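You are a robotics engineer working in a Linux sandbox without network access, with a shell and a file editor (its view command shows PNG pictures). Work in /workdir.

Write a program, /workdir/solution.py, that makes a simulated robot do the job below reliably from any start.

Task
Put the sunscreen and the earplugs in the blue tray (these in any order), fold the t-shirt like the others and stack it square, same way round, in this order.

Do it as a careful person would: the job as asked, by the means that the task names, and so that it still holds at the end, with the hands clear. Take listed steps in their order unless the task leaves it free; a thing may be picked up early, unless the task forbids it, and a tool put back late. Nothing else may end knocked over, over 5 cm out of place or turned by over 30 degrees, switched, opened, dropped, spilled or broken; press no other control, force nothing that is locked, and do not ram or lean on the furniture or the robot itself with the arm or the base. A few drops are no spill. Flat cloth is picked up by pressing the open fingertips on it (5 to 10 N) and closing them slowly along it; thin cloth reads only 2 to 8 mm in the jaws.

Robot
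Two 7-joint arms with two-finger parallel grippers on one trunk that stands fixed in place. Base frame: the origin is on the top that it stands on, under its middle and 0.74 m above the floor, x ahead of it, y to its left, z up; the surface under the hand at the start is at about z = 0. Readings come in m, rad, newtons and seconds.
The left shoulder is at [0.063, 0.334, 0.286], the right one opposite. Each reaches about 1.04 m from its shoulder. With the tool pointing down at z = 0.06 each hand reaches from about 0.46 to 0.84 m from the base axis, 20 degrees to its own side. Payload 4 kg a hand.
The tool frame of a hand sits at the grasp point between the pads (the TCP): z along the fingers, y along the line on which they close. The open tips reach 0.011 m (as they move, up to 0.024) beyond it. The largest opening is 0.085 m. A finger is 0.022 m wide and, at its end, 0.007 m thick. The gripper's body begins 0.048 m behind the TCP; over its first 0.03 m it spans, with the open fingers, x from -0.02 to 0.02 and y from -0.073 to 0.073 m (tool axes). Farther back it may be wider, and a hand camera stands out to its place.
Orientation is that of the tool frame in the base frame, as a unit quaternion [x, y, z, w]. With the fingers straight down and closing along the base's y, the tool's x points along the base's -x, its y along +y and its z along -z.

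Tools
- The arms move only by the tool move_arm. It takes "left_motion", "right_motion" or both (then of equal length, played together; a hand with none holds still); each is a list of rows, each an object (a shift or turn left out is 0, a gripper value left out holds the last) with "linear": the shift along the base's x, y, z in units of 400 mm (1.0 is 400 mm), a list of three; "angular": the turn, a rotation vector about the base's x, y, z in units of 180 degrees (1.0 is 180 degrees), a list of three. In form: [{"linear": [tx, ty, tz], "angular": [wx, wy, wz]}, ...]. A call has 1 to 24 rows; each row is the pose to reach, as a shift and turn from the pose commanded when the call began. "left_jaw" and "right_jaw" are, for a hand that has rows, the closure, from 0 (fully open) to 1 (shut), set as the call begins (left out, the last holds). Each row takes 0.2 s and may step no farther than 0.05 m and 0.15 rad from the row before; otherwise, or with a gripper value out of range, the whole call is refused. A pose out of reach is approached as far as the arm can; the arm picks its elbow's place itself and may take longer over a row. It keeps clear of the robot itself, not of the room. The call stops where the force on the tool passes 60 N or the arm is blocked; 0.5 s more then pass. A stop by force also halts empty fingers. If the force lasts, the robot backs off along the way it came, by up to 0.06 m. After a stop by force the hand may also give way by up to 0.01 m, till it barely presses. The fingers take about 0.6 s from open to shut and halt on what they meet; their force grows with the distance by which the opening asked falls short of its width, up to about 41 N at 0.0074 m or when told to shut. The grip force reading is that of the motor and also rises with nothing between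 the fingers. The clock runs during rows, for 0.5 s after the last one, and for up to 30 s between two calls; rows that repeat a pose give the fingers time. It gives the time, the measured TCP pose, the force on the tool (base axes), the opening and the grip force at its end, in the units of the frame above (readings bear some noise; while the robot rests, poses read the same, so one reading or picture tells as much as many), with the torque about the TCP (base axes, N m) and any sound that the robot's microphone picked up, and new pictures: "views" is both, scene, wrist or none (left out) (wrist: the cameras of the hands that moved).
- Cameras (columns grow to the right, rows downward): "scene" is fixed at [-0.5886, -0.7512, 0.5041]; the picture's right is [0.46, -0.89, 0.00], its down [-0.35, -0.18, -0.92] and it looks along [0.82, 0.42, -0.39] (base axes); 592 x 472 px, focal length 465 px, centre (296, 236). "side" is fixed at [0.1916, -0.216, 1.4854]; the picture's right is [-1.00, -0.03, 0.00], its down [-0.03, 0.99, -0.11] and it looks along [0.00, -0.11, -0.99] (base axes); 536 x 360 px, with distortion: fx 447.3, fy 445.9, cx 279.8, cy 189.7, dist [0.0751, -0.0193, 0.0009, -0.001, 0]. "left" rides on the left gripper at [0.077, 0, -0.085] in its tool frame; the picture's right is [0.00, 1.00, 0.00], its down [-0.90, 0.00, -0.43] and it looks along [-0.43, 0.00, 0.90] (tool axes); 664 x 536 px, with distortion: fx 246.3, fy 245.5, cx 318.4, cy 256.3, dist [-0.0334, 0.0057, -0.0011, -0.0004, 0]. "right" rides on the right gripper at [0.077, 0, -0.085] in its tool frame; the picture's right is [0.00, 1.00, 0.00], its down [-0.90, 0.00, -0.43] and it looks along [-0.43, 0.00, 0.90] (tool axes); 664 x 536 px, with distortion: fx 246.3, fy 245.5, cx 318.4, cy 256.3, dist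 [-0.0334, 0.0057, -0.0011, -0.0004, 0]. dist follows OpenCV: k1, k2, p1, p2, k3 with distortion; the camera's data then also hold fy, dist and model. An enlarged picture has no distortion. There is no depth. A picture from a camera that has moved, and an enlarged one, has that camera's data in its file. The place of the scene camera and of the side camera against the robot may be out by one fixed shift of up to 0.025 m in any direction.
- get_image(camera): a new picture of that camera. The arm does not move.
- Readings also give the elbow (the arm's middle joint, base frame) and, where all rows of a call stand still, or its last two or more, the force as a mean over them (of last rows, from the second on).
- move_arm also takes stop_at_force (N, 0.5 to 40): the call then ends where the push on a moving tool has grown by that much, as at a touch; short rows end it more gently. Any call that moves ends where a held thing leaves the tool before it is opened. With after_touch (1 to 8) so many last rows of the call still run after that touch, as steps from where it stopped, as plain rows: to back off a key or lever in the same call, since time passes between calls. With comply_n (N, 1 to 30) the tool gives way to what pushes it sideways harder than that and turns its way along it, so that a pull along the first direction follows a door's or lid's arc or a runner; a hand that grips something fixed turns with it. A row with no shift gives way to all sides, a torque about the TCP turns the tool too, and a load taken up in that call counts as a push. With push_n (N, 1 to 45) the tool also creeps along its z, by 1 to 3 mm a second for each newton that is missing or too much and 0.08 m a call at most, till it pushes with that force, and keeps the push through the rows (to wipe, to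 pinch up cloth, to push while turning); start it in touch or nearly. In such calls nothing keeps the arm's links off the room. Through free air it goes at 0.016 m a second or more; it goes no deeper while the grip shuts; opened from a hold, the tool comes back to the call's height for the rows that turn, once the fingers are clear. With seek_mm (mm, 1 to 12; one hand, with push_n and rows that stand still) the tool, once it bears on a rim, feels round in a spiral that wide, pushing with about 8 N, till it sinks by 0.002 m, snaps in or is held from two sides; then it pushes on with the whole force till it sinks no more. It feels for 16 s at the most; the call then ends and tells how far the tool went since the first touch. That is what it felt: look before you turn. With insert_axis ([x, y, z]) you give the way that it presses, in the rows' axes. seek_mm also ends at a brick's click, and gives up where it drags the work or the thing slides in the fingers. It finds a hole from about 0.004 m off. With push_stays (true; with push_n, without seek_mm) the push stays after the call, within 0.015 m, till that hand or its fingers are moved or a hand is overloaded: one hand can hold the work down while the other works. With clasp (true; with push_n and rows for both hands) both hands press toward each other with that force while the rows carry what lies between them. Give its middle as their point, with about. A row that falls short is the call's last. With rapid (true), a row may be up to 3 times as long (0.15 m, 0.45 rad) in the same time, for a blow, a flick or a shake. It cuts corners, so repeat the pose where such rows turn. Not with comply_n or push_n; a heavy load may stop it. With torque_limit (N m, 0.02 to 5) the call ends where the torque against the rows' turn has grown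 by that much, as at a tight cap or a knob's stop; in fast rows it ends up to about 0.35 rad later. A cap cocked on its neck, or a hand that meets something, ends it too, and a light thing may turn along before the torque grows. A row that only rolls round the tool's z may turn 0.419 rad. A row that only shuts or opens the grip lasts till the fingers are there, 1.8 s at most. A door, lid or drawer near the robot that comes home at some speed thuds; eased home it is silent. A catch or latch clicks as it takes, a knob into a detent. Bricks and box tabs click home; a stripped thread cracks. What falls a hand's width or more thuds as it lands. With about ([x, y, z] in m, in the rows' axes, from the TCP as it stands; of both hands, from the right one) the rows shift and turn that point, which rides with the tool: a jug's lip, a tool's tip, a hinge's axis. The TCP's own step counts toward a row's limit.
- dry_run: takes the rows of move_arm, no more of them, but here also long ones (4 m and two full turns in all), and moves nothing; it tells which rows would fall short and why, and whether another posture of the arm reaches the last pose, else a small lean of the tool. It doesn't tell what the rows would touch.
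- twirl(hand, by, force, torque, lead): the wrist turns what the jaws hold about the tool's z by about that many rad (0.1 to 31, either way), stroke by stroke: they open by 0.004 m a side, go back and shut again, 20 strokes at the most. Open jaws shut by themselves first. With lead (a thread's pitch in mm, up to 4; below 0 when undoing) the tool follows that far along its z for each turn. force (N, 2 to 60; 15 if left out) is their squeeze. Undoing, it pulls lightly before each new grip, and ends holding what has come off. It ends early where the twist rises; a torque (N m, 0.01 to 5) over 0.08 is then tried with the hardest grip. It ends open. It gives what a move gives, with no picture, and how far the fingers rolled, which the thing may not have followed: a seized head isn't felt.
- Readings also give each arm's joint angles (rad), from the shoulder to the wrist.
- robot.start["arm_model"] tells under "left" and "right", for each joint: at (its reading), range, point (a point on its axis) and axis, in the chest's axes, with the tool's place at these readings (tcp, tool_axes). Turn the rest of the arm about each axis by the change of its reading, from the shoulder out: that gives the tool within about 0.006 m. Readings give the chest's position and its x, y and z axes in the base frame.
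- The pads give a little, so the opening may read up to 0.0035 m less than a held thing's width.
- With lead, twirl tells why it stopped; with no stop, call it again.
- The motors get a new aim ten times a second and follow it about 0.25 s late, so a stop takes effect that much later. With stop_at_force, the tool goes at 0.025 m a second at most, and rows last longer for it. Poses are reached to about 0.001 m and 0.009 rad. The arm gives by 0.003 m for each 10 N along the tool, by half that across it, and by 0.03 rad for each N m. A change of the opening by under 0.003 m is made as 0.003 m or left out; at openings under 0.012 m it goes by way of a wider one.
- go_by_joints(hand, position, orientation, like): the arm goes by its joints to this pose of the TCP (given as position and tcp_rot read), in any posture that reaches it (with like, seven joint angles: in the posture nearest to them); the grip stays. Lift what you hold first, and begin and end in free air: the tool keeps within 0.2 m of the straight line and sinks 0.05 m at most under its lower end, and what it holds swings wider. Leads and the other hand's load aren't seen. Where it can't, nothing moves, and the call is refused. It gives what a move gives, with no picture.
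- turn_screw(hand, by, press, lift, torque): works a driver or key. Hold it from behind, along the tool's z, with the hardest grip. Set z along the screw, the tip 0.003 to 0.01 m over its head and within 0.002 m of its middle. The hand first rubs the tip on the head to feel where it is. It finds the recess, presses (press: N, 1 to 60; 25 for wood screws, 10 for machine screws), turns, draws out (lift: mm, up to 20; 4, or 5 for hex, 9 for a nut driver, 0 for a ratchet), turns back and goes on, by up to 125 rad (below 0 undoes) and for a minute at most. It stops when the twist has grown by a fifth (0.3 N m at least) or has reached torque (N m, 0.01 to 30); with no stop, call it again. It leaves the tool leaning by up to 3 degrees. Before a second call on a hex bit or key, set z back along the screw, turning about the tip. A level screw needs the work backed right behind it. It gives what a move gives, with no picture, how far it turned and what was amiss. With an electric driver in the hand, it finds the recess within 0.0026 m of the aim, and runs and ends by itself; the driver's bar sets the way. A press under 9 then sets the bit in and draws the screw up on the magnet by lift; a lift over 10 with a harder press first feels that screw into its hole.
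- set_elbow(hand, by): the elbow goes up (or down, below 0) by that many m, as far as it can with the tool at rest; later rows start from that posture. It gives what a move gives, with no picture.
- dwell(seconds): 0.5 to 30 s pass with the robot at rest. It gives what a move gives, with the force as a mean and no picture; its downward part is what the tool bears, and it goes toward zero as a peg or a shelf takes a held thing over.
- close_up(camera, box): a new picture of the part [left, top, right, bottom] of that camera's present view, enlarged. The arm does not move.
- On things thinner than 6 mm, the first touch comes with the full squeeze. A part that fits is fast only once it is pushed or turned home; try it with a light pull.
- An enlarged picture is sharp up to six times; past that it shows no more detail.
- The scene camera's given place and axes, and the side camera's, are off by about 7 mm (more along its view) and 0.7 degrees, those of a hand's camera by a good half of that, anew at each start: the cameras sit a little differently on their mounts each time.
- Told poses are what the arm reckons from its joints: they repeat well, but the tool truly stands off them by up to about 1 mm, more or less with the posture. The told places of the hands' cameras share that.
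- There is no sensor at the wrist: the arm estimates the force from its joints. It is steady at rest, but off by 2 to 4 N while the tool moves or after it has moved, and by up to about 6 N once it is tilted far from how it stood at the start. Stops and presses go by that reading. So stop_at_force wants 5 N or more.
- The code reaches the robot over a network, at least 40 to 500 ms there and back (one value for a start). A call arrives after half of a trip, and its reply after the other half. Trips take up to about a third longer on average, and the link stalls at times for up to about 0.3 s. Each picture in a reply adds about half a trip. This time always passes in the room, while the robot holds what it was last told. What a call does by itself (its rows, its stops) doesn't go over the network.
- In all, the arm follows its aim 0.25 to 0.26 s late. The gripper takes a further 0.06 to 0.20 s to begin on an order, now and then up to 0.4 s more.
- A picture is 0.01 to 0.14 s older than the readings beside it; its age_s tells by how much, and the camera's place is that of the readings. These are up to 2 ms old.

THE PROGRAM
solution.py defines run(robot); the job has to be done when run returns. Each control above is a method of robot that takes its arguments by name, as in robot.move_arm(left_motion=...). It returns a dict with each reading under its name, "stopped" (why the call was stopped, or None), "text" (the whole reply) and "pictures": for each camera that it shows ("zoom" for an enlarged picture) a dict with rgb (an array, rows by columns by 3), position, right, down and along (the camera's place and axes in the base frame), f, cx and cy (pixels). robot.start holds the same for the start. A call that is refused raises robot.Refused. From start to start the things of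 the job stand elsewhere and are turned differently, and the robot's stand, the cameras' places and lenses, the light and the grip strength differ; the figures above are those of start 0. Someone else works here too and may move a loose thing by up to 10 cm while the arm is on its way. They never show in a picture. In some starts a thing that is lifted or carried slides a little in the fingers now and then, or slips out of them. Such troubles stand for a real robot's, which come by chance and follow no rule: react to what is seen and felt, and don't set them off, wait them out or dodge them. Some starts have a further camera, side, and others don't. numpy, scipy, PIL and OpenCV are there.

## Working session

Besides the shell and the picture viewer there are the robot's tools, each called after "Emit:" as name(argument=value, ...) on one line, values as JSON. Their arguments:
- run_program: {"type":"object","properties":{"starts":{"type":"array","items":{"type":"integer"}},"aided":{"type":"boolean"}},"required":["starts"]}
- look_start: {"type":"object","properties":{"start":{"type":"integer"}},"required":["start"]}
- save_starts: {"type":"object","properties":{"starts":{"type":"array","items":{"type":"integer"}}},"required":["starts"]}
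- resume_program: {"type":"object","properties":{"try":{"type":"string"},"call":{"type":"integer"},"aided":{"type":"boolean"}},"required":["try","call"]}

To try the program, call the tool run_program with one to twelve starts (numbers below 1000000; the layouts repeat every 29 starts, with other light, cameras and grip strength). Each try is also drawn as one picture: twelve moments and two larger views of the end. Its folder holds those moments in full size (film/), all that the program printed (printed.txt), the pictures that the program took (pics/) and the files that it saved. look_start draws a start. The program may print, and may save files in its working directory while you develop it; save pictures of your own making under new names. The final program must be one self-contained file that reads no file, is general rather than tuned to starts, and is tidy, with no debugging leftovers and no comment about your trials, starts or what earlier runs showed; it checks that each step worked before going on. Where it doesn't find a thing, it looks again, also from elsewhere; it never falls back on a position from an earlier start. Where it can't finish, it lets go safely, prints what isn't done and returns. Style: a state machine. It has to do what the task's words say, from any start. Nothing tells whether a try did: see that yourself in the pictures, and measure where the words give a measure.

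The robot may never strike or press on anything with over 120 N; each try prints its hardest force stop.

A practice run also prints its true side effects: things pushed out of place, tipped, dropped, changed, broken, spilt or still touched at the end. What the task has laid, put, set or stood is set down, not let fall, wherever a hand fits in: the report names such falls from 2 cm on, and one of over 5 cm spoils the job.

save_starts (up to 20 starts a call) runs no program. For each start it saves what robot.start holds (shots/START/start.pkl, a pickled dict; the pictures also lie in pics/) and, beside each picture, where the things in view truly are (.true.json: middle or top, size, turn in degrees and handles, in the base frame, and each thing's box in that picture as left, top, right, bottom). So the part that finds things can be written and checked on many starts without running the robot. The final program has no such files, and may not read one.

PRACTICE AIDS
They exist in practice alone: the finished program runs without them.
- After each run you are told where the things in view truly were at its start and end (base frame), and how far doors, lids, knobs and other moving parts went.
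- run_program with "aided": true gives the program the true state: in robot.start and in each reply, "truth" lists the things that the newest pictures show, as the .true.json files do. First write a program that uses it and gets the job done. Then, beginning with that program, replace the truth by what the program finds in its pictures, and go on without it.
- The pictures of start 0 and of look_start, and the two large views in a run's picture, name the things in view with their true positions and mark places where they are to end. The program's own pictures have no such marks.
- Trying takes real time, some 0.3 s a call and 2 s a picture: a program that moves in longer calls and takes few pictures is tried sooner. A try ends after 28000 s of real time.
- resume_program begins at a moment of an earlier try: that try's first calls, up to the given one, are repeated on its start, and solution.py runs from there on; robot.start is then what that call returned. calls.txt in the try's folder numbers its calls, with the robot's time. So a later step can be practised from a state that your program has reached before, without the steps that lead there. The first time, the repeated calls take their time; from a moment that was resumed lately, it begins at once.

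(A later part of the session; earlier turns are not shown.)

```bash
cd /workdir/dev; cat src/b_see.py
```

```text
# ---------------------------------------------------------------- the things

@dataclass
class Kind:
    """A round thing: parts are (colour, from, to, radius at from, radius at to) along its axis."""
    name: str
    radius: float
    length: float
    parts: tuple


SUNSCREEN = Kind('sunscreen', 0.021, 0.112, (('white', 0, 0.016, 0.02, 0.02), ('label', 0.016, 0.066, 0.02, 0.02),
                                             ('white', 0.066, 0.088, 0.02, 0.018), ('cap', 0.092, 0.112, 0.0125, 0.0125)))
EARPLUGS = Kind('earplugs', 0.0255, 0.046, (('yellow', 0, 0.046, 0.021, 0.025),))


@dataclass
class Item:
    kind: Kind
    centre: np.ndarray
    axis: np.ndarray
    score: float = 0.0

    def stands(self):
        return self.axis[2] > 0.5

    def height(self):
        """Of its centre over what it rests on."""
        return self.kind.length / 2 if self.stands() else self.kind.radius

    def capsule(self):
        half = self.axis * (self.kind.length - self.kind.radius) / 2
        return self.centre - half, self.centre + half, self.kind.radius + 0.003

    def grip_point(self):
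        return self.centre + Z * max(self.height() - 0.038, 0.009)


@dataclass
class Box:
    """A level box on the table; yaw is the azimuth of its length."""
    centre: np.ndarray
    yaw: float
    length: float
    width: float
    top: float

    def point(self, along, across, z=0.0):
        return level(self.centre, z) + heading(self.yaw) * along + heading(self.yaw + 90) * across

    def local(self, points):
        return (points[..., :2] - self.centre[:2]) @ np.c_[heading(self.yaw)[:2], heading(self.yaw + 90)[:2]]

    def room(self, points):
        """How far inside the outline the points lie."""
        return (vec(self.length, self.width) / 2 - np.abs(self.local(points))).min(-1)

    def rim(self):
        corners = [self.point(a * self.length / 2, b * self.width / 2, self.top - 0.003)
                   for a, b in ((1, 1), (1, -1), (-1, -1), (-1, 1))]
        return [(a, b, 0.005) for a, b in zip(corners, corners[1:] + corners[:1])]


# ---------------------------------------------------------------- seeing

CELL = 0.002
GRID = np.stack(np.meshgrid(np.arange(-0.12, 0.78, CELL), np.arange(-1.05, 1.1, CELL), [0.0], indexing='ij'), -1)[:, :, 0]


def closed(mask, size):
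    return cv2.morphologyEx(mask.astype(np.uint8), cv2.MORPH_CLOSE, np.ones((size, size), np.uint8)) > 0


class View:
    """A picture from a hand's camera, taken with the fingers open; mount corrects the camera's told pose."""

    def __init__(self, hand, picture, mount):
        self.hand, self.rgb = hand, np.ascontiguousarray(picture['rgb'])
        self.told = vec(*picture['position']), np.array([picture[k] for k in ('right', 'down', 'along')], float)
        self.focal = vec(picture['f'], picture.get('fy') or picture['f'])
        self.middle = vec(picture['cx'], picture['cy'])
        self.dist = vec(*(picture.get('dist') or (0,) * 5))
        self.place(mount)
        rows, columns = np.indices(self.rgb.shape[:2])
        grasp_point = self.project(self.told[0] + vec(0, 0.0327, 0.11) @ self.told[1])
        x, y = np.abs(columns - grasp_point[0]) / self.focal[0], (rows - grasp_point[1]) / self.focal[1]
        self.free = (y < 0.72 * np.maximum(x - 0.46, 0) - 0.13) | ((x < 0.33) & (y < 0.38))
        hue, saturation, value = cv2.split(cv2.cvtColor(self.rgb.astype(np.float32) / 255, cv2.COLOR_RGB2HSV))
        warm = (hue < 70) & (value > 0.18)
        blue = (hue > 200) & (hue < 240) & (saturation > 0.33) & (value > 0.24)
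        _, spots, stats, _ = cv2.connectedComponentsWithStats(blue.astype(np.uint8))
        self.masks = {'orange': ((hue < 33) | (hue > 350)) & (saturation > 0.46) & (value > 0.13),
                      'yellow': closed(warm & ((hue > 37) & (saturation > 0.6) | (hue > 48) & (saturation > 0.4)), 5),
                      'label': closed(warm & ((hue > 33) & (saturation > 0.52) | (hue > 44) & (saturation > 0.28)), 7),
                      'white': (saturation < 0.33) & (value > 0.22),
                      'blue': blue,
                      'cap': blue & (stats[spots, cv2.CC_STAT_AREA] < 2000)}

    def place(self, mount):
        position, axes = self.told
        self.position, self.axes = position + mount[:3] @ axes, Rot.from_rotvec(mount[3:]).as_matrix() @ axes

    def project(self, points):
        local = (points - self.position) @ self.axes.T
        x, y = np.moveaxis(local[..., :2] / np.maximum(local[..., 2:], 1e-3), -1, 0)
        k1, k2, p1, p2, k3 = self.dist
        r2 = x * x + y * y
        gain = 1 + r2 * (k1 + r2 * (k2 + r2 * k3))
        bent = np.stack([x * gain + 2 * p1 * x * y + p2 * (r2 + 2 * x * x),
                         y * gain + p1 * (r2 + 2 * y * y) + 2 * p2 * x * y], -1)
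        return np.where((r2 < 4)[..., None], bent * self.focal + self.middle, -1000).astype(np.float32)

    def on_plane(self, pixels, z):
        """Where the rays through the pixels meet the level z."""
        ideal = (np.asarray(pixels, float).reshape(-1, 1, 2) - self.middle) / self.focal
        rays = np.c_[cv2.undistortPoints(ideal, np.eye(3), self.dist)[:, 0], np.ones(len(ideal))] @ self.axes
        return self.position + rays * ((z - self.position[2]) / np.minimum(rays[:, 2:], -1e-3))

    def sample(self, image, points):
        return cv2.remap(image.astype(np.float32), self.project(points), None, cv2.INTER_LINEAR)

    def steepness(self, points):
        """The sine of the angle at which the camera sees the points; 0 where it doesn't."""
        rays = self.position - points
        return rays[..., 2] / np.linalg.norm(rays, axis=-1) * (self.sample(self.free, points) > 0.99)


def top_map(views, colour, z):
    """Where the level z shows this colour, each cell taken from the view that sees it most steeply."""
    points = GRID + Z * z
    steepness = np.array([view.steepness(points) for view in views])
    shown = np.array([view.sample(view.masks[colour], points) > 0.5 for view in views])
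    return np.take_along_axis(shown, steepness.argmax(0)[None], 0)[0] & (steepness.max(0) > 0.45)


def patches(mask, least_area):
    """The connected patches of a top map, largest first, as arrays of points."""
    _, labels, stats, _ = cv2.connectedComponentsWithStats(mask.astype(np.uint8), connectivity=4)
    areas = stats[1:, cv2.CC_STAT_AREA] * CELL ** 2
    return [GRID[labels == i + 1] for i in np.argsort(-areas) if areas[i] >= least_area]


def table_marks(view):
    """The fine pattern of the bare table from above, and where it can be used."""
    grey = view.sample(cv2.cvtColor(view.rgb, cv2.COLOR_RGB2GRAY), GRID)
    bare = (view.sample(view.masks['white'], GRID) > 0.9) & (view.steepness(GRID) > 0.65)
    pattern = cv2.GaussianBlur(grey, None, 1.0) - cv2.GaussianBlur(grey, None, 3.5)
    return pattern, cv2.erode(bare.astype(np.uint8), np.ones((23, 23), np.uint8))


def match_marks(first, second, half=9, search=9):
    """Pairs of grid places at which two views show the same mark."""
    usable = first[1] & second[1]
    usable[:half + search + 1] = usable[-half - search - 1:] = 0
    usable[:, :half + search + 1] = usable[:, -half - search - 1:] = 0
    corners = cv2.goodFeaturesToTrack(first[0], 40, 0.01, 12, mask=usable, blockSize=7)
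    pairs = []
    for column, row in [] if corners is None else corners[:, 0].astype(int):
        patch, window = (image[row - r:row + r + 1, column - r:column + r + 1]
                         for image, r in ((first[0], half), (second[0], half + search)))
        fit = cv2.matchTemplate(window, patch, cv2.TM_CCOEFF_NORMED)
        i, j = np.unravel_index(fit.argmax(), fit.shape)
        if fit[i, j] > 0.75 and 0 < min(i, j) and max(i, j) < 2 * search:
            peak = [(a - c) / (2 * (a - 2 * b + c) - 1e-9) for a, b, c in (fit[i - 1:i + 2, j], fit[i, j - 1:j + 2])]
            pairs.append((GRID[row, column], GRID[row, column] + CELL * vec(i - search + peak[0], j - search + peak[1], 0)))
    return np.array(pairs).reshape(-1, 2, 3)


def calibrate(views):
    """How each camera sits on its mount, from the marks on the table that several views show."""
    marks, ties = [table_marks(view) for view in views], []
    for (i, a), (j, b) in itertools.combinations(enumerate(views), 2):
        pairs = match_marks(marks[i], marks[j])
        if len(pairs):
            ties.append((a, a.project(pairs[:, 0]), b, b.project(pairs[:, 1])))
    spread = np.tile([0.004] * 3 + [0.007] * 3, 2)

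    def misfit(guess):
        for view in views:
            view.place((guess * spread).reshape(2, 6)[HANDS.index(view.hand)])
        gaps = [(a.on_plane(u, 0) - b.on_plane(v, 0))[:, :2].ravel() / 0.001 for a, u, b, v in ties]
        return np.concatenate(gaps + [guess])

    guess = np.zeros(12)
    for scale in (4.0, 1.5):
        guess = least_squares(misfit, guess, loss='cauchy', f_scale=scale, diff_step=1e-3).x
    rest = misfit(guess)  #D
    note('calibrate', len(rest) // 2, np.round(np.percentile(np.abs(rest), [50, 80]), 2), np.round(guess, 1))  #D
    misfit(guess)
    return dict(zip(HANDS, (guess * spread).reshape(2, 6)))


def silhouettes(view, item):
    """The picture's window round the item and, in it, where each of its colours should show; None if out of view."""
    first = unit(np.cross(item.axis, X if item.stands() else Z))
    angles = np.arange(12)[:, None] * np.pi / 6
    ring = np.cos(angles) * first + np.sin(angles) * np.cross(item.axis, first)
    foot = item.centre - item.axis * item.kind.length / 2
    parts = sorted(item.kind.parts, key=lambda part: -norm(foot + item.axis * (part[1] + part[2]) / 2 - view.position))
    outlines = view.project(np.array([np.r_[foot + item.axis * a + ring * ra, foot + item.axis * b + ring * rb]
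                                      for _, a, b, ra, rb in parts]))
    low, high = outlines.min((0, 1)), outlines.max((0, 1))
    if (low < 0).any() or (high > view.rgb.shape[1::-1]).any():
        return None
    margin = 0.25 * (high - low).min() + 2
    low, high = np.maximum(low - margin, 0).astype(int), (high + margin).astype(int)
    window = np.s_[low[1]:high[1], low[0]:high[0]]
    drawn, colours = np.zeros(view.free[window].shape, np.uint8), sorted({part[0] for part in parts})
    for part, outline in zip(parts, outlines):
        hull = np.round((cv2.convexHull(outline) - low) * 8).astype(np.int32)
        cv2.fillConvexPoly(drawn, hull, colours.index(part[0]) + 1, shift=3)
    return window, {colour: (drawn == k + 1) & view.free[window] for k, colour in enumerate(colours)}


def rated(item, views):
    """The item, scored from 0 to 1 by how well each of its colours suits the views."""
    counts = {part[0]: vec(8, 30) for part in item.kind.parts}
    for view in views:
        window, shapes = silhouettes(view, item) or (None, {})
        for colour, shape in shapes.items():
            stray = view.masks[colour][window] & view.free[window] & (colour != 'white')
            agreed = shape & view.masks['blue' if colour == 'cap' else colour][window]
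            counts[colour] += agreed.sum(), (shape | stray).sum()
    item.score = float(np.prod([a / b for a, b in counts.values()]) ** (1 / len(counts)))
    return item


def guesses(kind, view):
    """The item laid over each spot of its colours in the picture, standing and lying."""
    for colour, a, b, _, _ in kind.parts:
        if colour == 'white':
            continue
        _, _, stats, centres = cv2.connectedComponentsWithStats((view.masks[colour] & view.free).astype(np.uint8))
        for pixel in centres[1:][stats[1:, cv2.CC_STAT_AREA] > 30]:
            for axis in [Z] + [heading(turn) for turn in range(0, 360, 20 if kind.length > 0.08 else 60)]:
                item = Item(kind, np.zeros(3), axis)
                offset = axis * (a + b - kind.length) / 2
                item.centre = view.on_plane(pixel, item.height() + offset[2])[0] - offset
                if GRID[0, 0, 0] < item.centre[0] < GRID[-1, 0, 0] and abs(item.centre[1]) < GRID[0, -1, 1]:
                    yield item


def refined(item, views):
    for step in (0.004, 0.002, 0.001):
        moves = [(s * step * d, 0) for s in (1, -1) for d in (X, Y, Z)[:2 + (len(views) > 1)]]
        moves += [] if item.stands() else [(0, 1500 * step), (0, -1500 * step)]
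        for _ in range(8):
            near = [Item(item.kind, item.centre + shift, about_z(turn).apply(item.axis)) for shift, turn in moves]
            better = max((rated(each, views) for each in near if -0.001 < each.centre[2] - each.height() < 0.04),
                         key=lambda each: each.score)
            if better.score <= item.score + 0.002:
                break
            item = better
    return item


def find_item(kind, views, beside=None):
    """The pose of the item that suits the views best, away from the one beside; None if none suits."""
    found = [rated(item, views) for view in views for item in guesses(kind, view)
             if beside is None or clearance(np.r_[item.centre, 0][None], [beside.capsule()]) > 0.012]
    found.sort(key=lambda item: -item.score)
    best = [refined(item, views) for stands in (True, False) for item in [i for i in found if i.stands() == stands][:2]]
    note('item', kind.name, [(np.round(i.centre, 3).tolist(), i.stands() or round(azimuth(i.axis)), round(i.score, 2)) for i in best])  #D
    return max((item for item in best if item.score > 0.6), key=lambda item: item.score + 0.04 * item.stands(), default=None)


def box_round(points, top, toward):
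    """The least rectangle round the points; its length runs about along toward."""
    centre, size, angle = cv2.minAreaRect(points[:, :2].astype(np.float32))
    quarter = max(range(4), key=lambda k: heading(angle + 90 * k) @ toward)
    return Box(level(centre), wrap(angle + 90 * quarter), size[quarter % 2] + CELL, size[1 - quarter % 2] + CELL, top)


def find_tray(views):
    """What is blue both at the table's level and at the rim's."""
    for points in patches(closed(top_map(views, 'blue', 0.0) & top_map(views, 'blue', 0.038), 9), 0.018):
        tray = box_round(points, 0.04, X)
        if tray.width > tray.length:
            tray = box_round(points, 0.04, Y)
        if 0.19 < tray.length < 0.26 and 0.14 < tray.width < 0.21:
            return tray
    return None


def corners_of(points, tolerance):
    """The sides of the points' convex outline, as pairs of corners."""
    hull = cv2.approxPolyDP(cv2.convexHull(points[:, :2].astype(np.float32)), tolerance, True)[:, 0]
    return [(level(a), level(b)) for a, b in zip(hull, np.roll(hull, 1, axis=0))]


def find_collar(points, toward):
    """Midway between the collar's tips, at the end of the cloth that lies toward this side; None if they don't show."""
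    found = []
    for a, b in corners_of(points, 0.0025):
        along, middle = unit(b - a), (a + b) / 2
        if 0.11 < norm(b - a) < 0.19 and abs(along @ toward) < 0.3 and middle @ toward > (points @ toward).max() - 0.03:
            offsets = points - middle
            if np.linalg.norm(offsets[np.abs(offsets @ along) < 0.03], axis=1).min() > 0.005:
                found.append(middle)
    return min(found, key=lambda middle: abs(np.cross(toward, middle - points.mean(0))[2]), default=None)


def cloth_level(views, points):
    """The height at which the views agree on the pattern of the cloth at these points."""
    def discord(z):
        raised = points[None] + Z * z
        seen = np.array([view.steepness(raised)[0] > 0.6 for view in views])
        shown = np.array([view.sample(view.masks['orange'], raised)[0] for view in views])
        mean = (shown * seen).sum(0) / np.maximum(seen.sum(0), 1)
        return ((shown - mean) ** 2 * seen).sum() / max(np.maximum(seen.sum(0) - 1, 0).sum(), 1)
    return min(np.arange(0.006, 0.12, 0.002), key=discord)


def find_pile(views):
    """The folded shirts: a box whose length runs from the collar to the fold."""
    for points in patches(top_map(views, 'orange', 0.03), 0.04):
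        rough = box_round(points, 0.03, X)
        if 0.3 < rough.length < 0.45 and 0.22 < rough.width < 0.35:
            top = cloth_level(views, GRID[::3, ::3][rough.room(GRID[::3, ::3]) > 0.012])
            return folded_at(views, rough, top)
    return None


def folded_at(views, rough, top):
    """The outline of the folded cloth that lies about at rough, at this height."""
    near = [p for p in patches(top_map(views, 'orange', top), 0.0002) if rough.room(p.mean(0)) > -0.01]
    return box_round(np.concatenate(near), top, heading(rough.yaw)) if near else None


def loose_cloth(views, pile):
    """The points of all orange cloth beside the pile."""
    found = patches(top_map(views, 'orange', 0.002) & (pile.room(GRID) < -0.025), 0.0015)
    return np.concatenate(found) if found else None


@dataclass
class Shirt:
    """A spread shirt: its right hem corner, the middle of its collar's tips, its own axes and all its points."""
    corner: np.ndarray
    collar: np.ndarray
    across: np.ndarray
    hemward: np.ndarray
    points: np.ndarray

    def inside_edge(self, station, outward, inset):
        """The point at inset from the cloth's edge that lies outward of the station."""
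        offsets = self.points - station
        return station + outward * ((offsets[np.abs(offsets @ self.across) < 0.008] @ outward).max() - inset)


def find_shirt(views, pile):
    """The shirt as it lies with its hem away from the robot; None if it doesn't show so."""
    points = loose_cloth(views, pile)
    if points is None:
        return None
    ends = max(corners_of(points, 0.025), key=lambda e: abs(e[0][1] - e[1][1]) + 2 * min(e[0][0], e[1][0]))
    right, left = sorted(ends, key=lambda p: p[1])
    across = unit(left - right)
    hemward = np.cross(across, Z)
    corner = points[np.argmax(points @ (hemward - across) - 9 * ((points - right) @ hemward < -0.03))]
    collar = find_collar(points, -hemward)
    if collar is None or not 0.38 < norm(left - right) < 0.58:
        return None
    return Shirt(corner, collar, across, hemward, points)


@dataclass
class Strip:
    """The shirt with its sides folded under: where its middle line meets the collar's tips, its way and size."""
    collar: np.ndarray
    hemward: np.ndarray
    length: float
    width: float


def find_strip(views, pile, hemward):
    points = loose_cloth(views, pile)
    if points is None:
        return None
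    box = box_round(points, 0.0, hemward)
    along, across = box.local(points).T
    slices = [across[np.abs(along - s) < 0.005] for s in np.arange(-0.5, 0.5, 0.01)]
    low, high = np.array([(s.min(), s.max()) for s in slices if len(s) > 100]).T
    low, high = np.percentile(low, 20), np.percentile(high, 80)
    tips = find_collar(points, -heading(box.yaw))
    note('strip', box, 'edges', round(low, 3), round(high, 3), 'tips', None if tips is None else box.local(tips))  #D
    start = -box.length / 2 if tips is None else box.local(tips)[0]
    return Strip(box.point(start, (low + high) / 2), heading(box.yaw), box.length / 2 - start, high - low)
```

```bash
cd /workdir/dev; cat src/c_plan.py src/d_job.py
```

```text
# ---------------------------------------------------------------- planning a grasp and a place

HOVER = 0.21


def approach(point, rot):
    """The poses that lead to a grip or a release: hovering, just short of it, and there."""
    short = point - 0.085 * rot.apply(Z)
    return [(level(short, max(short[2], HOVER)), rot), (short, rot), (point, rot)]


def hand_room(poses, obstacles, opening):
    balls = np.concatenate([hand_balls(p, rot, opening) for p, rot in poses])
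    return min(clearance(balls, obstacles), (balls[:, 2] - balls[:, 3]).min() + 0.012)


def clear_posture(hand, poses, obstacles):
    """Joint angles for the first pose, in a posture that suits all the poses; None if there is none."""
    for flip, swivel in itertools.product((False, True), (0, 20, -20, 40, -40, 60, -60)):
        postures = [posture(hand, p, rot, swivel, flip) for p, rot in poses]
        if any(p is None for p in postures):
            return None
        joints = np.array([p[0] for p in postures])
        if ((np.abs(joints) < JOINT_LIMITS - (0.2, 0.2, 0.2, 0.03, 0.25, 0.12, 0.25)).all()
                and np.ptp(joints[:, 4], axis=0) < 1.5
                and clearance(np.concatenate([p[1] for p in postures]), obstacles) > 0.02):
            return joints[0]
    return None


def grasps(hand, item, obstacles):
    """Ways for this hand to take the item with level jaws, best first: (cost, poses, joints)."""
    towards = range(0, 360, 15) if item.stands() else (azimuth(item.axis), azimuth(-item.axis))
    found = []
    for lean, toward, turn in itertools.product((0, 15, 30, 42, 54), towards, (180, 0)):
        if lean == 0 and turn == 0:
            continue
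        poses = approach(item.grip_point(), down(toward + turn, lean * heading(toward)))
        room = hand_room(poses, obstacles, FULL_OPENING)
        joints = clear_posture(hand, poses, obstacles) if room > 0.008 else None
        if joints is not None:
            strain = 4 * abs(joints[2]) + 4 * abs(joints[4]) + 3 * abs(joints[6])
            found.append((0.5 * lean + strain + 1200 * max(0.035 - room, 0), poses, joints))
    return sorted(found, key=lambda way: way[0])


def places(hand, item, grip, tray, wish, obstacles):
    """Ways to set the item down in the tray as it lay, best first: (cost, turn, poses, joints)."""
    point, rot = grip
    height = point[2] - item.centre[2] + item.height() + 0.004
    swing = azimuth(tray.centre - SHOULDER[hand]) - azimuth(point - WRIST * rot.apply(Z) - SHOULDER[hand])
    found = []
    for along, across, turn in itertools.product((-0.055, -0.03, 0.03, 0.055), (-0.025, 0, 0.025), range(-165, 166, 15)):
        spot = tray.point(along, across, height)
        a, b, radius = item.capsule()
        ends = about_z(turn).apply([a - point, (a + b) / 2 - point, b - point]) + spot
        if (min(tray.room(end) for end in ends) < radius + 0.014
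                or clearance(np.c_[ends, [radius] * 3], obstacles) < 0.015):
            continue
        poses = [(level(spot, HOVER), about_z(turn) * rot)] + approach(spot, about_z(turn) * rot)[1:]
        room = hand_room(poses, obstacles + tray.rim(), 2 * item.kind.radius + 0.018)
        joints = clear_posture(hand, poses, obstacles) if room > 0.006 else None
        if joints is not None:
            strain = 0.1 * abs(turn - wrap(swing)) + 4 * abs(joints[4]) + 3 * abs(joints[6])
            found.append((300 * norm(level(spot - wish)) + strain + 1500 * max(0.022 - room, 0), turn, poses, joints))
    return sorted(found, key=lambda way: way[0])


def carries(hand, item, grip, place, turn, obstacles, cloth):
    """Low paths from the grip to just above the place, the item staying as it lay; those beside the cloth first."""
    (start, rot), end, base = grip, place[0], level(SHOULDER[hand])
    a, b, radius = item.capsule()
    first, last = level(start) - base, level(end) - base
    found = []
    for lift, bulge in itertools.product((0.06, 0.09, 0.14), (-0.16, -0.12, -0.08, -0.04, 0.0, 0.08, 0.16)):
        poses = [(start + Z * lift * k, rot) for k in (0.5, 1)]
        for k in np.linspace(0, 1, 9)[1:]:
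            distance = norm(first) + (norm(last) - norm(first)) * k + bulge * np.sin(np.pi * k)
            direction = heading(azimuth(first) + wrap(azimuth(last) - azimuth(first)) * k)
            poses.append((base + distance * direction + Z * (start[2] + lift), about_z(turn * k) * rot))
        load = np.concatenate([np.c_[(r * rot.inv()).apply([a - start, b - start]) + p, [radius] * 2] for p, r in poses[1:]])
        if (clearance(load, obstacles) > 0.008 and hand_room(poses, obstacles, 2 * item.kind.radius) > 0.008
                and all(posture(hand, *pose) for pose in poses)):
            over_cloth = sum(np.linalg.norm(cloth - level(p), axis=1).min() < 0.03 for p, _ in poses)
            found.append((over_cloth + 30 * lift + 5 * abs(bulge), poses))
    return [[{hand: pose} for pose in poses] for _, poses in sorted(found, key=lambda way: way[0])]


# ---------------------------------------------------------------- the job

SURVEY = [((0.45, 0.62, 0.42, 180), (0.45, -0.58, 0.42, 180)),
          ((0.45, 0.22, 0.42, 180), (0.45, -0.18, 0.42, 180)),
          ((0.27, 0.15, 0.32, 125), (0.27, -0.15, 0.32, 235)),
          ((0.36, 0.40, 0.38, 230), (0.27, -0.58, 0.34, 150))]
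PARKED = {'left': (vec(0.40, 0.66, 0.35), down(200)), 'right': (vec(0.25, -0.78, 0.35), down(130))}
TRAY_SPOTS = {'sunscreen': (-0.055, -0.02), 'earplugs': (0.055, 0.0)}
OPEN = dict.fromkeys(HANDS, FULL_OPENING)
LOOK = 0.42

FOLD_FROM_HEM_CORNER, FOLD_FROM_MIDDLE, FOLD_LINE = 0.097, 0.143, 0.636
# Laying the hanging shirt in a zigzag: how far the hands are short of where they let go, and their height.
ZIGZAG_OUT = ((0.055, 0.53), (0.055, 0.53), (0.055, 0.51), (0.175, 0.40), (0.30, 0.315))
ZIGZAG_BACK = ((0.215, 0.25), (0.095, 0.13), (0.0, 0.033))
V = dict(span=0.17, cut=0.38, op=0.06, force=8, spread=10, start=0.03, hem=0.027, sh=0.026)  #D


def level_pinch(hand, point, yaw, lean):
    """The yaw and lean nearest to these with which the hand reaches the point with both fingertips level."""
    fingers = reach(hand, level(point, 0.025), yaw, lean)[1].apply(Z)
    tilt = np.degrees(np.arccos(min(-fingers[2], 1)))
    if tilt < 3:
        return yaw, lean
    return yaw + (azimuth(fingers) - yaw + 90) % 180 - 90, tilt * unit(level(fingers))


class Job:
    """A state machine: each state is a method that returns the next one."""

    def __init__(self, robot):
        self.rig = Rig(robot)
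        self.mounts = dict.fromkeys(HANDS, np.zeros(6))
        self.views, self.items = [], {}
        self.tray = self.pile = self.pile_home = self.cloth = self.strip = self.way = None

    # ------------------------------------------------------------ looking

    def seen(self, hands):
        return [View(hand, self.rig.reply['pictures'][hand], self.mounts[hand]) for hand in hands]

    def look(self, **places):
        """Pictures from straight above these places."""
        stage = {hand: reach(hand, level(place, LOOK) - X * 0.03, 180) for hand, place in places.items()}
        self.rig.go(stage, opening={hand: FULL_OPENING for hand in stage})
        return [View(hand, self.rig.picture(hand), self.mounts[hand]) for hand in stage]

    def settle(self, stage):
        """Bring the hands to a stage with the elbows up and the wrists unwound."""
        waiting = list(stage)
        for hand in waiting * 2:
            if hand in waiting and self.rig.swing(hand, stage[hand]):
                waiting.remove(hand)
        for hand in waiting:
            self.rig.go({hand: stage[hand]})

    def tour(self):
        stages = [{hand: reach(hand, s[:3], s[3]) for hand, s in zip(HANDS, pair)} for pair in SURVEY]
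        self.settle(stages[0])
        pictures = []
        for stage in stages:
            self.rig.go(stage, opening=OPEN)
            pictures += [(hand, self.rig.picture(hand)) for hand in HANDS]
        return pictures

    def survey(self):
        pictures = self.tour()
        self.mounts = calibrate([View(hand, picture, np.zeros(6)) for hand, picture in pictures])
        self.views = [View(hand, picture, self.mounts[hand]) for hand, picture in pictures]
        self.tray, self.pile = find_tray(self.views), find_pile(self.views)
        self.cloth = loose_cloth(self.views, self.pile)[::20]
        self.items['sunscreen'] = find_item(SUNSCREEN, self.views)
        self.items['earplugs'] = find_item(EARPLUGS, self.views, self.items['sunscreen'])
        note(self.tray, self.pile)  #D
        return self.fold_sides

    # ------------------------------------------------------------ folding

    def pinch(self, force):
        self.rig.stay(HANDS, 6, push_n=force)
        self.rig.stay(HANDS, 1, push_n=force, opening=dict.fromkeys(HANDS, 0.0))
        print('pinch', [round(self.rig.opening(hand) * 1000, 1) for hand in HANDS])  #D

    def let_go(self, width):
        self.rig.stay(HANDS, opening=dict.fromkeys(HANDS, width))
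        self.rig.go(self.rig.shifted(HANDS, Z * 0.1), step=0.04)

    def fold_sides(self):
        """Lift the shirt by its right fold line and lay it in a zigzag, so that both sides end up under it."""
        rig, middle = self.rig, self.cloth.mean(0)
        self.settle({'left': reach('left', vec(0.45, middle[1] + 0.2, LOOK), 180), 'right': reach('right', vec(0.45, middle[1] - 0.15, LOOK), 180)})
        views = self.look(left=vec(0.33, middle[1] + 0.2), right=vec(0.33, middle[1] - 0.12))
        views += self.look(left=vec(0.53, middle[1] + 0.15), right=vec(0.53, middle[1] - 0.2))
        shirt = find_shirt(views, self.pile)
        hem = shirt.inside_edge(shirt.corner + FOLD_FROM_HEM_CORNER * shirt.across, shirt.hemward, V['hem'])
        shoulder = shirt.inside_edge(shirt.collar - FOLD_FROM_MIDDLE * shirt.across, -shirt.hemward, V['sh'])
        note('hem', hem, 'shoulder', shoulder)  #D
        self.way = way = 1 if hem[1] > -0.28 else -1
        hem_hand, shoulder_hand = HANDS[::way]
        yaw = azimuth(shirt.hemward) + 180
        points = {hem_hand: hem, shoulder_hand: shoulder}
        holds = {hem_hand: level_pinch(hem_hand, hem, yaw, np.zeros(3)),
                 shoulder_hand: level_pinch(shoulder_hand, shoulder, yaw, (way < 0) * 20 * heading(-130))}
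        note(holds)  #D

        def above(z):
            return {hand: reach(hand, level(points[hand], z), *holds[hand]) for hand in HANDS}

        if way > 0:
            release = vec(0.605, self.tray.centre[1] + self.tray.width / 2 + 0.365, 0)
        else:
            release = vec(0.335, min(p[1] for p, _, _ in self.pile.rim()) - 0.375, 0)
        direction = azimuth(hem - shoulder)

        def line(middle, length, turned, lean=0.0):
            turn = (90 * way - direction) * turned
            ends = {hem_hand: 1, shoulder_hand: -1}
            return {hand: reach(hand, middle + ends[hand] * heading(direction + turn) * length / 2,
                                holds[hand][0] + turn, holds[hand][1] * (1 - turned) + lean * X) for hand in HANDS}

        def zigzag(points):
            return [line(release + vec(-way * short, 0, z), FOLD_LINE, 1, np.interp(z, (0.315, 0.51), (0, 25)))
                    for short, z in points]

        rig.go(above(0.2), above(0.1), opening={hem_hand: 0.052, shoulder_hand: 0.04})
        rig.go(above(0.032))
        self.pinch(5)
        start, gap, hang = (hem + shoulder) / 2, norm(hem - shoulder), release - X * way * ZIGZAG_OUT[0][0]
        rig.go(line(start + Z * 0.12, gap + 0.03, 0), line((start + hang) / 2 + Z * 0.35, gap + 0.08, 0.3),
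               line(0.2 * start + 0.8 * hang + Z * 0.52, 0.56, 0.62, 15), line(hang + Z * 0.54, 0.62, 1, 25))
        rig.go(*zigzag(ZIGZAG_OUT), step=0.03)
        rig.go(*zigzag(ZIGZAG_BACK), step=0.025)
        print('held', [round(self.rig.opening(hand) * 1000, 1) for hand in HANDS])  #D
        self.let_go(0.052)
        self.middle = release - X * way * 0.13
        self.strip = find_strip(self.look(left=self.middle + Y * 0.2, right=self.middle - Y * 0.2), self.pile, Y * way)
        print('strip', np.round([self.strip.length, self.strip.width], 3))  #D
        return self.fetch_pile

    # ------------------------------------------------------------ stacking

    def pile_views(self, pile):
        return [view for across in (-0.1, 0.1, 0.0) for view in self.look(left=pile.point(0, across))]

    def measure_pile(self, expected):
        views = self.pile_views(expected)
        inside = GRID[::3, ::3][expected.room(GRID[::3, ::3]) > 0.02]
        top = cloth_level(views, inside)
        pile = folded_at(views[-1:], expected, top)
        note('pile', pile)  #D
        return pile

    def push_pile(self, goal):
        """Slide the pile to the goal with the left hand's two open fingers against its side."""
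        rig, pile = self.rig, self.pile
        shift, turn = level(goal.centre - pile.centre), wrap(goal.yaw - pile.yaw)
        side = -np.sign(shift[1])
        along, across = about_z(-pile.yaw - turn / 2).apply(shift)[:2]
        contact = side * pile.width / 2 * np.clip(along / across, -0.6, 0.6)

        def stage(k, back, z):
            yaw = pile.yaw + turn * k
            at = Box(pile.centre + shift * k, yaw, 0, 0, 0).point(contact, side * (pile.width / 2 + 0.014 + back), z)
            return {'left': reach('left', at, yaw + 180 + 90 * side, -side * 22 * heading(yaw + 90))}

        rig.go(stage(0, 0.06, 0.25), stage(0, 0.04, 0.06), opening={'left': FULL_OPENING})
        rig.go(stage(0, 0.03, 0.02), stop_at_force=15)
        rig.go(*[stage(k, 0, 0.02) for k in (0, 0.5, 1)], step=0.012)
        rig.go(stage(1, 0.035, 0.025), stage(1, 0.07, 0.2))

    def fetch_pile(self):
        self.pile = self.pile_home = self.measure_pile(self.pile)
        if self.pile.centre[1] > 0.52:
            goal = Box(vec(np.clip(self.pile.centre[0], 0.40, 0.43), 0.51, 0), min(self.pile.yaw, 0), self.pile.length, self.pile.width, self.pile.top)
            self.push_pile(goal)
            self.pile = self.measure_pile(goal)
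            print('pushed', np.round(self.pile.centre - goal.centre, 3), round(self.pile.yaw - goal.yaw, 1))  #D
        return self.stack

    def stack(self):
        """Lift the strip by its middle, so that it hangs double, and lay it on the pile collar first."""
        rig, pile, way = self.rig, self.pile, self.way
        self.settle({'left': reach('left', level(self.middle + Y * 0.2, LOOK) - X * 0.03, 180), 'right': reach('right', level(self.middle - Y * 0.2, LOOK) - X * 0.03, 180)})
        strip = find_strip(self.look(left=self.middle + Y * 0.2, right=self.middle - Y * 0.2), pile, Y * way)
        middle, span = strip.collar + strip.hemward * V['cut'], V['span']
        direction = azimuth(strip.hemward) + 90
        holds = {hand: level_pinch(hand, middle + SIDE[hand] * heading(direction) * span / 2, direction + 90 - 90 * way,
                                   -SIDE[hand] * V['spread'] * heading(direction)) for hand in HANDS}
        holds = {hand: (yaw % 360, lean) for hand, (yaw, lean) in holds.items()}
        turn = wrap(pile.yaw + 90 - direction)
        note('middle', middle, direction, holds, turn)  #D

        def line(centre, turned, apart=0.0, gap=span):
            along = heading(direction + turn * turned)
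            return {hand: reach(hand, centre + SIDE[hand] * along * gap / 2, holds[hand][0] + turn * turned,
                                holds[hand][1] * (1 - turned) - SIDE[hand] * (along * V['spread'] * turned + Y * apart)) for hand in HANDS}

        rig.go(line(middle + Z * 0.28, 0.5, 10, 0.36), line(middle + Z * 0.16, 0, 8, 0.22), line(middle + Z * 0.1, 0),
               opening=dict.fromkeys(HANDS, V['op']))
        rig.go(line(middle + Z * 0.04, 0))
        self.pinch(V['force'])
        end = pile.point(pile.length / 2 - 0.02, 0, pile.top)
        ahead = heading(pile.yaw)
        start = end - ahead * (0.35 + V['start'])
        high = pile.top + 0.425
        rig.go(line(middle + Z * 0.15, 0, 5), line(middle + Z * high, 0, 6), step=0.04)
        rig.go(*[line(level(middle + (start - middle) * k, high), turned, 6 * (1 - turned))
                 for k, turned in ((0.3, 0.4), (0.65, 0.8), (1, 1))], step=0.03, turn=0.1, views='scene')
        rig.go(line(start + Z * 0.40, 1), line(start + Z * 0.385, 1),
               *[line(end - ahead * short + Z * z, 1) for short, z in ((0.19, 0.2), (0.06, 0.08), (0, 0.04))], step=0.03, views='scene')
        print('held', [round(self.rig.opening(hand) * 1000, 1) for hand in HANDS])  #D
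        self.let_go(0.055)
        rig.go({'left': reach('left', pile.point(0.05, 0.15, 0.35), 150), 'right': reach('right', vec(0.5, pile.centre[1] - 0.4, 0.35), 150)}, {'left': reach('left', pile.point(0.05, 0.15, 0.35), 180), 'right': reach('right', vec(0.45, -0.35, 0.35), 180)})
        top = self.measure_pile(pile)
        print('stack', np.round(pile.local(top.centre), 3), round(top.yaw - pile.yaw, 1), np.round([top.length, top.width, top.top], 3))  #D
        return self.return_pile

    def return_pile(self):
        if self.pile is not self.pile_home:
            self.push_pile(self.pile_home)
            self.pile = self.measure_pile(self.pile_home)
        return None


def run(robot):
    job = Job(robot)
    k = variant('f1'); V.update(span=(0.14, 0.16, 0.18)[k % 3], spread=(18, 13, 9)[k % 3]); print(V)  #D
    state = job.survey
    while state:
        note('STATE', state.__name__)  #D
        state = state()
```

```bash
cd /workdir/dev; cat src/t_items.py; cat build.py; cat dbg.py ../dbg.py 2>/dev/null; ls; ls ..
```

```text
SURVEY = [((0.45, 0.55, 0.42, 180), (0.45, -0.58, 0.42, 180)),
          ((0.45, 0.18, 0.42, 180), (0.45, -0.20, 0.42, 180)),
          ((0.27, 0.15, 0.32, 125), (0.27, -0.15, 0.32, 235)),
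          ((0.36, 0.40, 0.38, 230), (0.27, -0.58, 0.34, 150))]
PARK = {'left': (vec(0.40, 0.66, 0.35), down(200)), 'right': (vec(0.25, -0.78, 0.35), down(130))}
def titem(name):
    t=S.truth[name]
    return Item(name,vec(*t['centre']),*((0.021,0.112) if name=='sunscreen' else (0.0255,0.046)))
def run(robot):
    g=Rig(robot)
    stages=[{h:reach(h,s[:3],s[3]) for h,s in zip(HANDS,pair)} for pair in SURVEY]
    todo=list(HANDS)
    for h in HANDS*2:
        if h in todo and g.swing(h,stages[0][h]): todo.remove(h)
    for s in stages:
        note('survey',g.move(s,views='wrist'))
    note({k:v['centre'] for k,v in S.truth.items()})
    g.move({'left':PARK['left']})
    hand='right'
    for name,other,wish in (('sunscreen','earplugs',(-0.055,-0.02)),('earplugs','sunscreen',(0.055,0))):
      for attempt in range(3):
        item=titem(name); tray=Box(vec(*S.truth['blue tray']['centre']),S.truth['blue tray']['yaw']-90,0.22,0.17,0.04)
        obs=TRUNK+COLUMNS+[titem(other).capsule()]+g.links(OTHER[hand])
        plan=None
        for c,poses,q in grasps(hand,item,obs)[:6]:
            P=places(hand,item,poses[-1],tray,tray.point(*wish),obs)
            if not P: continue
            note('grasp',c,poses[0][1].apply(Z),poses[0][1].apply(X))
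            if not g.swing(hand,poses[0],q): continue
            if not g.can_reach(*[{hand:p} for p in poses[1:]]): continue
            for c2,turn,pp,_ in P[:30:3]:
                for path in itertools.islice(carries(hand,item,poses[-1],pp[-1],turn,obs),2):
                    if g.can_reach(*[{hand:p} for p in poses[1:]],*path,{hand:pp[-1]},{hand:pp[1]}): plan=(poses,path,pp); break
                if plan: break
            if plan: break
        if not plan: print('NO PLAN',name); break
        note('place',turn,pp[-1][0])
        g.picture(hand)
        g.go({hand:poses[1]},views='wrist')
        if norm(titem(name).centre-item.centre)>0.008:
            print('moved',name,item.centre,titem(name).centre); g.go({hand:poses[0]}); continue
        ok=g.move({hand:poses[2]},stop_at_force=12)
        g.stay([hand],opening={hand:0})
        o1=g.opening(hand)
        ok2=g.move(*path,step=0.04,views='wrist')
        o2=g.opening(hand)
        if o2<0.02: print('lost',name,o1,o2); g.move({hand:(level(g.aim[hand][0],0.3),g.aim[hand][1])},opening={hand:1},views='both'); break
        g.move({hand:(pp[-1][0]+Z*0.022,pp[-1][1])},step=0.025)
        g.move({hand:(pp[-1][0]-Z*0.008,pp[-1][1])},stop_at_force=6)
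        dz=g.pose(hand)[0][2]-pp[-1][0][2]
        g.stay([hand],opening={hand:o2+0.018})
        g.move({hand:pp[1]},{hand:(level(pp[1][0],0.25),pp[1][1])},step=0.03)
        g.swing(hand,reach(hand,level(tray.centre,0.3)+X*0.0,180))
        g.stay([hand],opening={hand:1},views='wrist')
        print(name,ok,ok2,round(o1,4),round(o2,4),round(dz,4),titem(name).centre,S.truth[name]['tilt'])
        break
import sys,re
# usage: build.py dev|final out parts...
mode,out=sys.argv[1:3]; t=''.join(open(f'/workdir/dev/src/{p}.py').read() for p in sys.argv[3:])
if mode=='final': t=''.join(l for l in t.splitlines(True) if not l.rstrip().endswith('#D'))
else: t=t.replace('import itertools\n',"import itertools\nimport sys; sys.path.insert(0,'/workdir/dev')\nfrom dbg import *\n",1)
open(out,'w').write(t)
import time, os, numpy as np, pickle
class S: f=None; t0=time.time(); n=0; truth={}; tag=''
def note(*a):
    if S.f is None: S.f=open('log.txt','w')
    print('     ',*[str(x).replace('\n',' / ') if not isinstance(x,np.ndarray) else np.round(x,4).tolist() for x in a],file=S.f,flush=True)
def saw(r):
    S.n+=1
    t=r.get('truth')
    if isinstance(t,dict): t=t.get('things',t)
    for x in t or []:
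        if 'centre' in x:
            k=x['name']
            S.truth[k]=x
def trace(g):
    r=g.reply; saw(r)
    if S.f is None: S.f=open('log.txt','w')
    print(f"[{S.n-1} t={r['t']:.1f} w={time.time()-S.t0:.0f}]",*(f"| {h[0]} {np.round(r[h+'_position'],3).tolist()} F{np.round(r[h+'_contact_force'],1).tolist()} o{r[h+'_opening']*1000:.1f} g{r[h+'_gripper_force']:.0f}" for h in ('left','right')), r['stopped'] or '',*[l for l in r['text'].split('\n') if not l.startswith(('t:','left_','right_','chest','left joints','right joints','pictures','truth'))],flush=True,file=S.f)
def variant(name):
    for i in range(100):
        try: os.close(os.open(f'/workdir/dev/lock_{name}_{i}',os.O_CREAT|os.O_EXCL)); print('variant',i,'wall',time.strftime('%H:%M:%S')); return i
        except FileExistsError: pass
__pycache__
build.py
cam.py
dbg.py
lib0.py
m.py
m_left_a.png
m_left_b.png
m_right_a.png
m_right_b.png
m_scene_a.png
m_scene_b.png
m_side_a.png
m_side_b.png
mm.py
mont.py
mounts.pkl
o.png
o1.png
src
stats.py
tb.py
tcal.py
tg.py
tit.py
top.py
tsee.py
vt.py
vv.py
dev
pics
runs
shots
solution.py
start0
```

```bash
cd /workdir/dev; python build.py dev ../solution.py a_base b_see c_plan d_job; python -c "
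import ast;ast.parse(open('/workdir/solution.py').read())"
```

```text
(no output)
```

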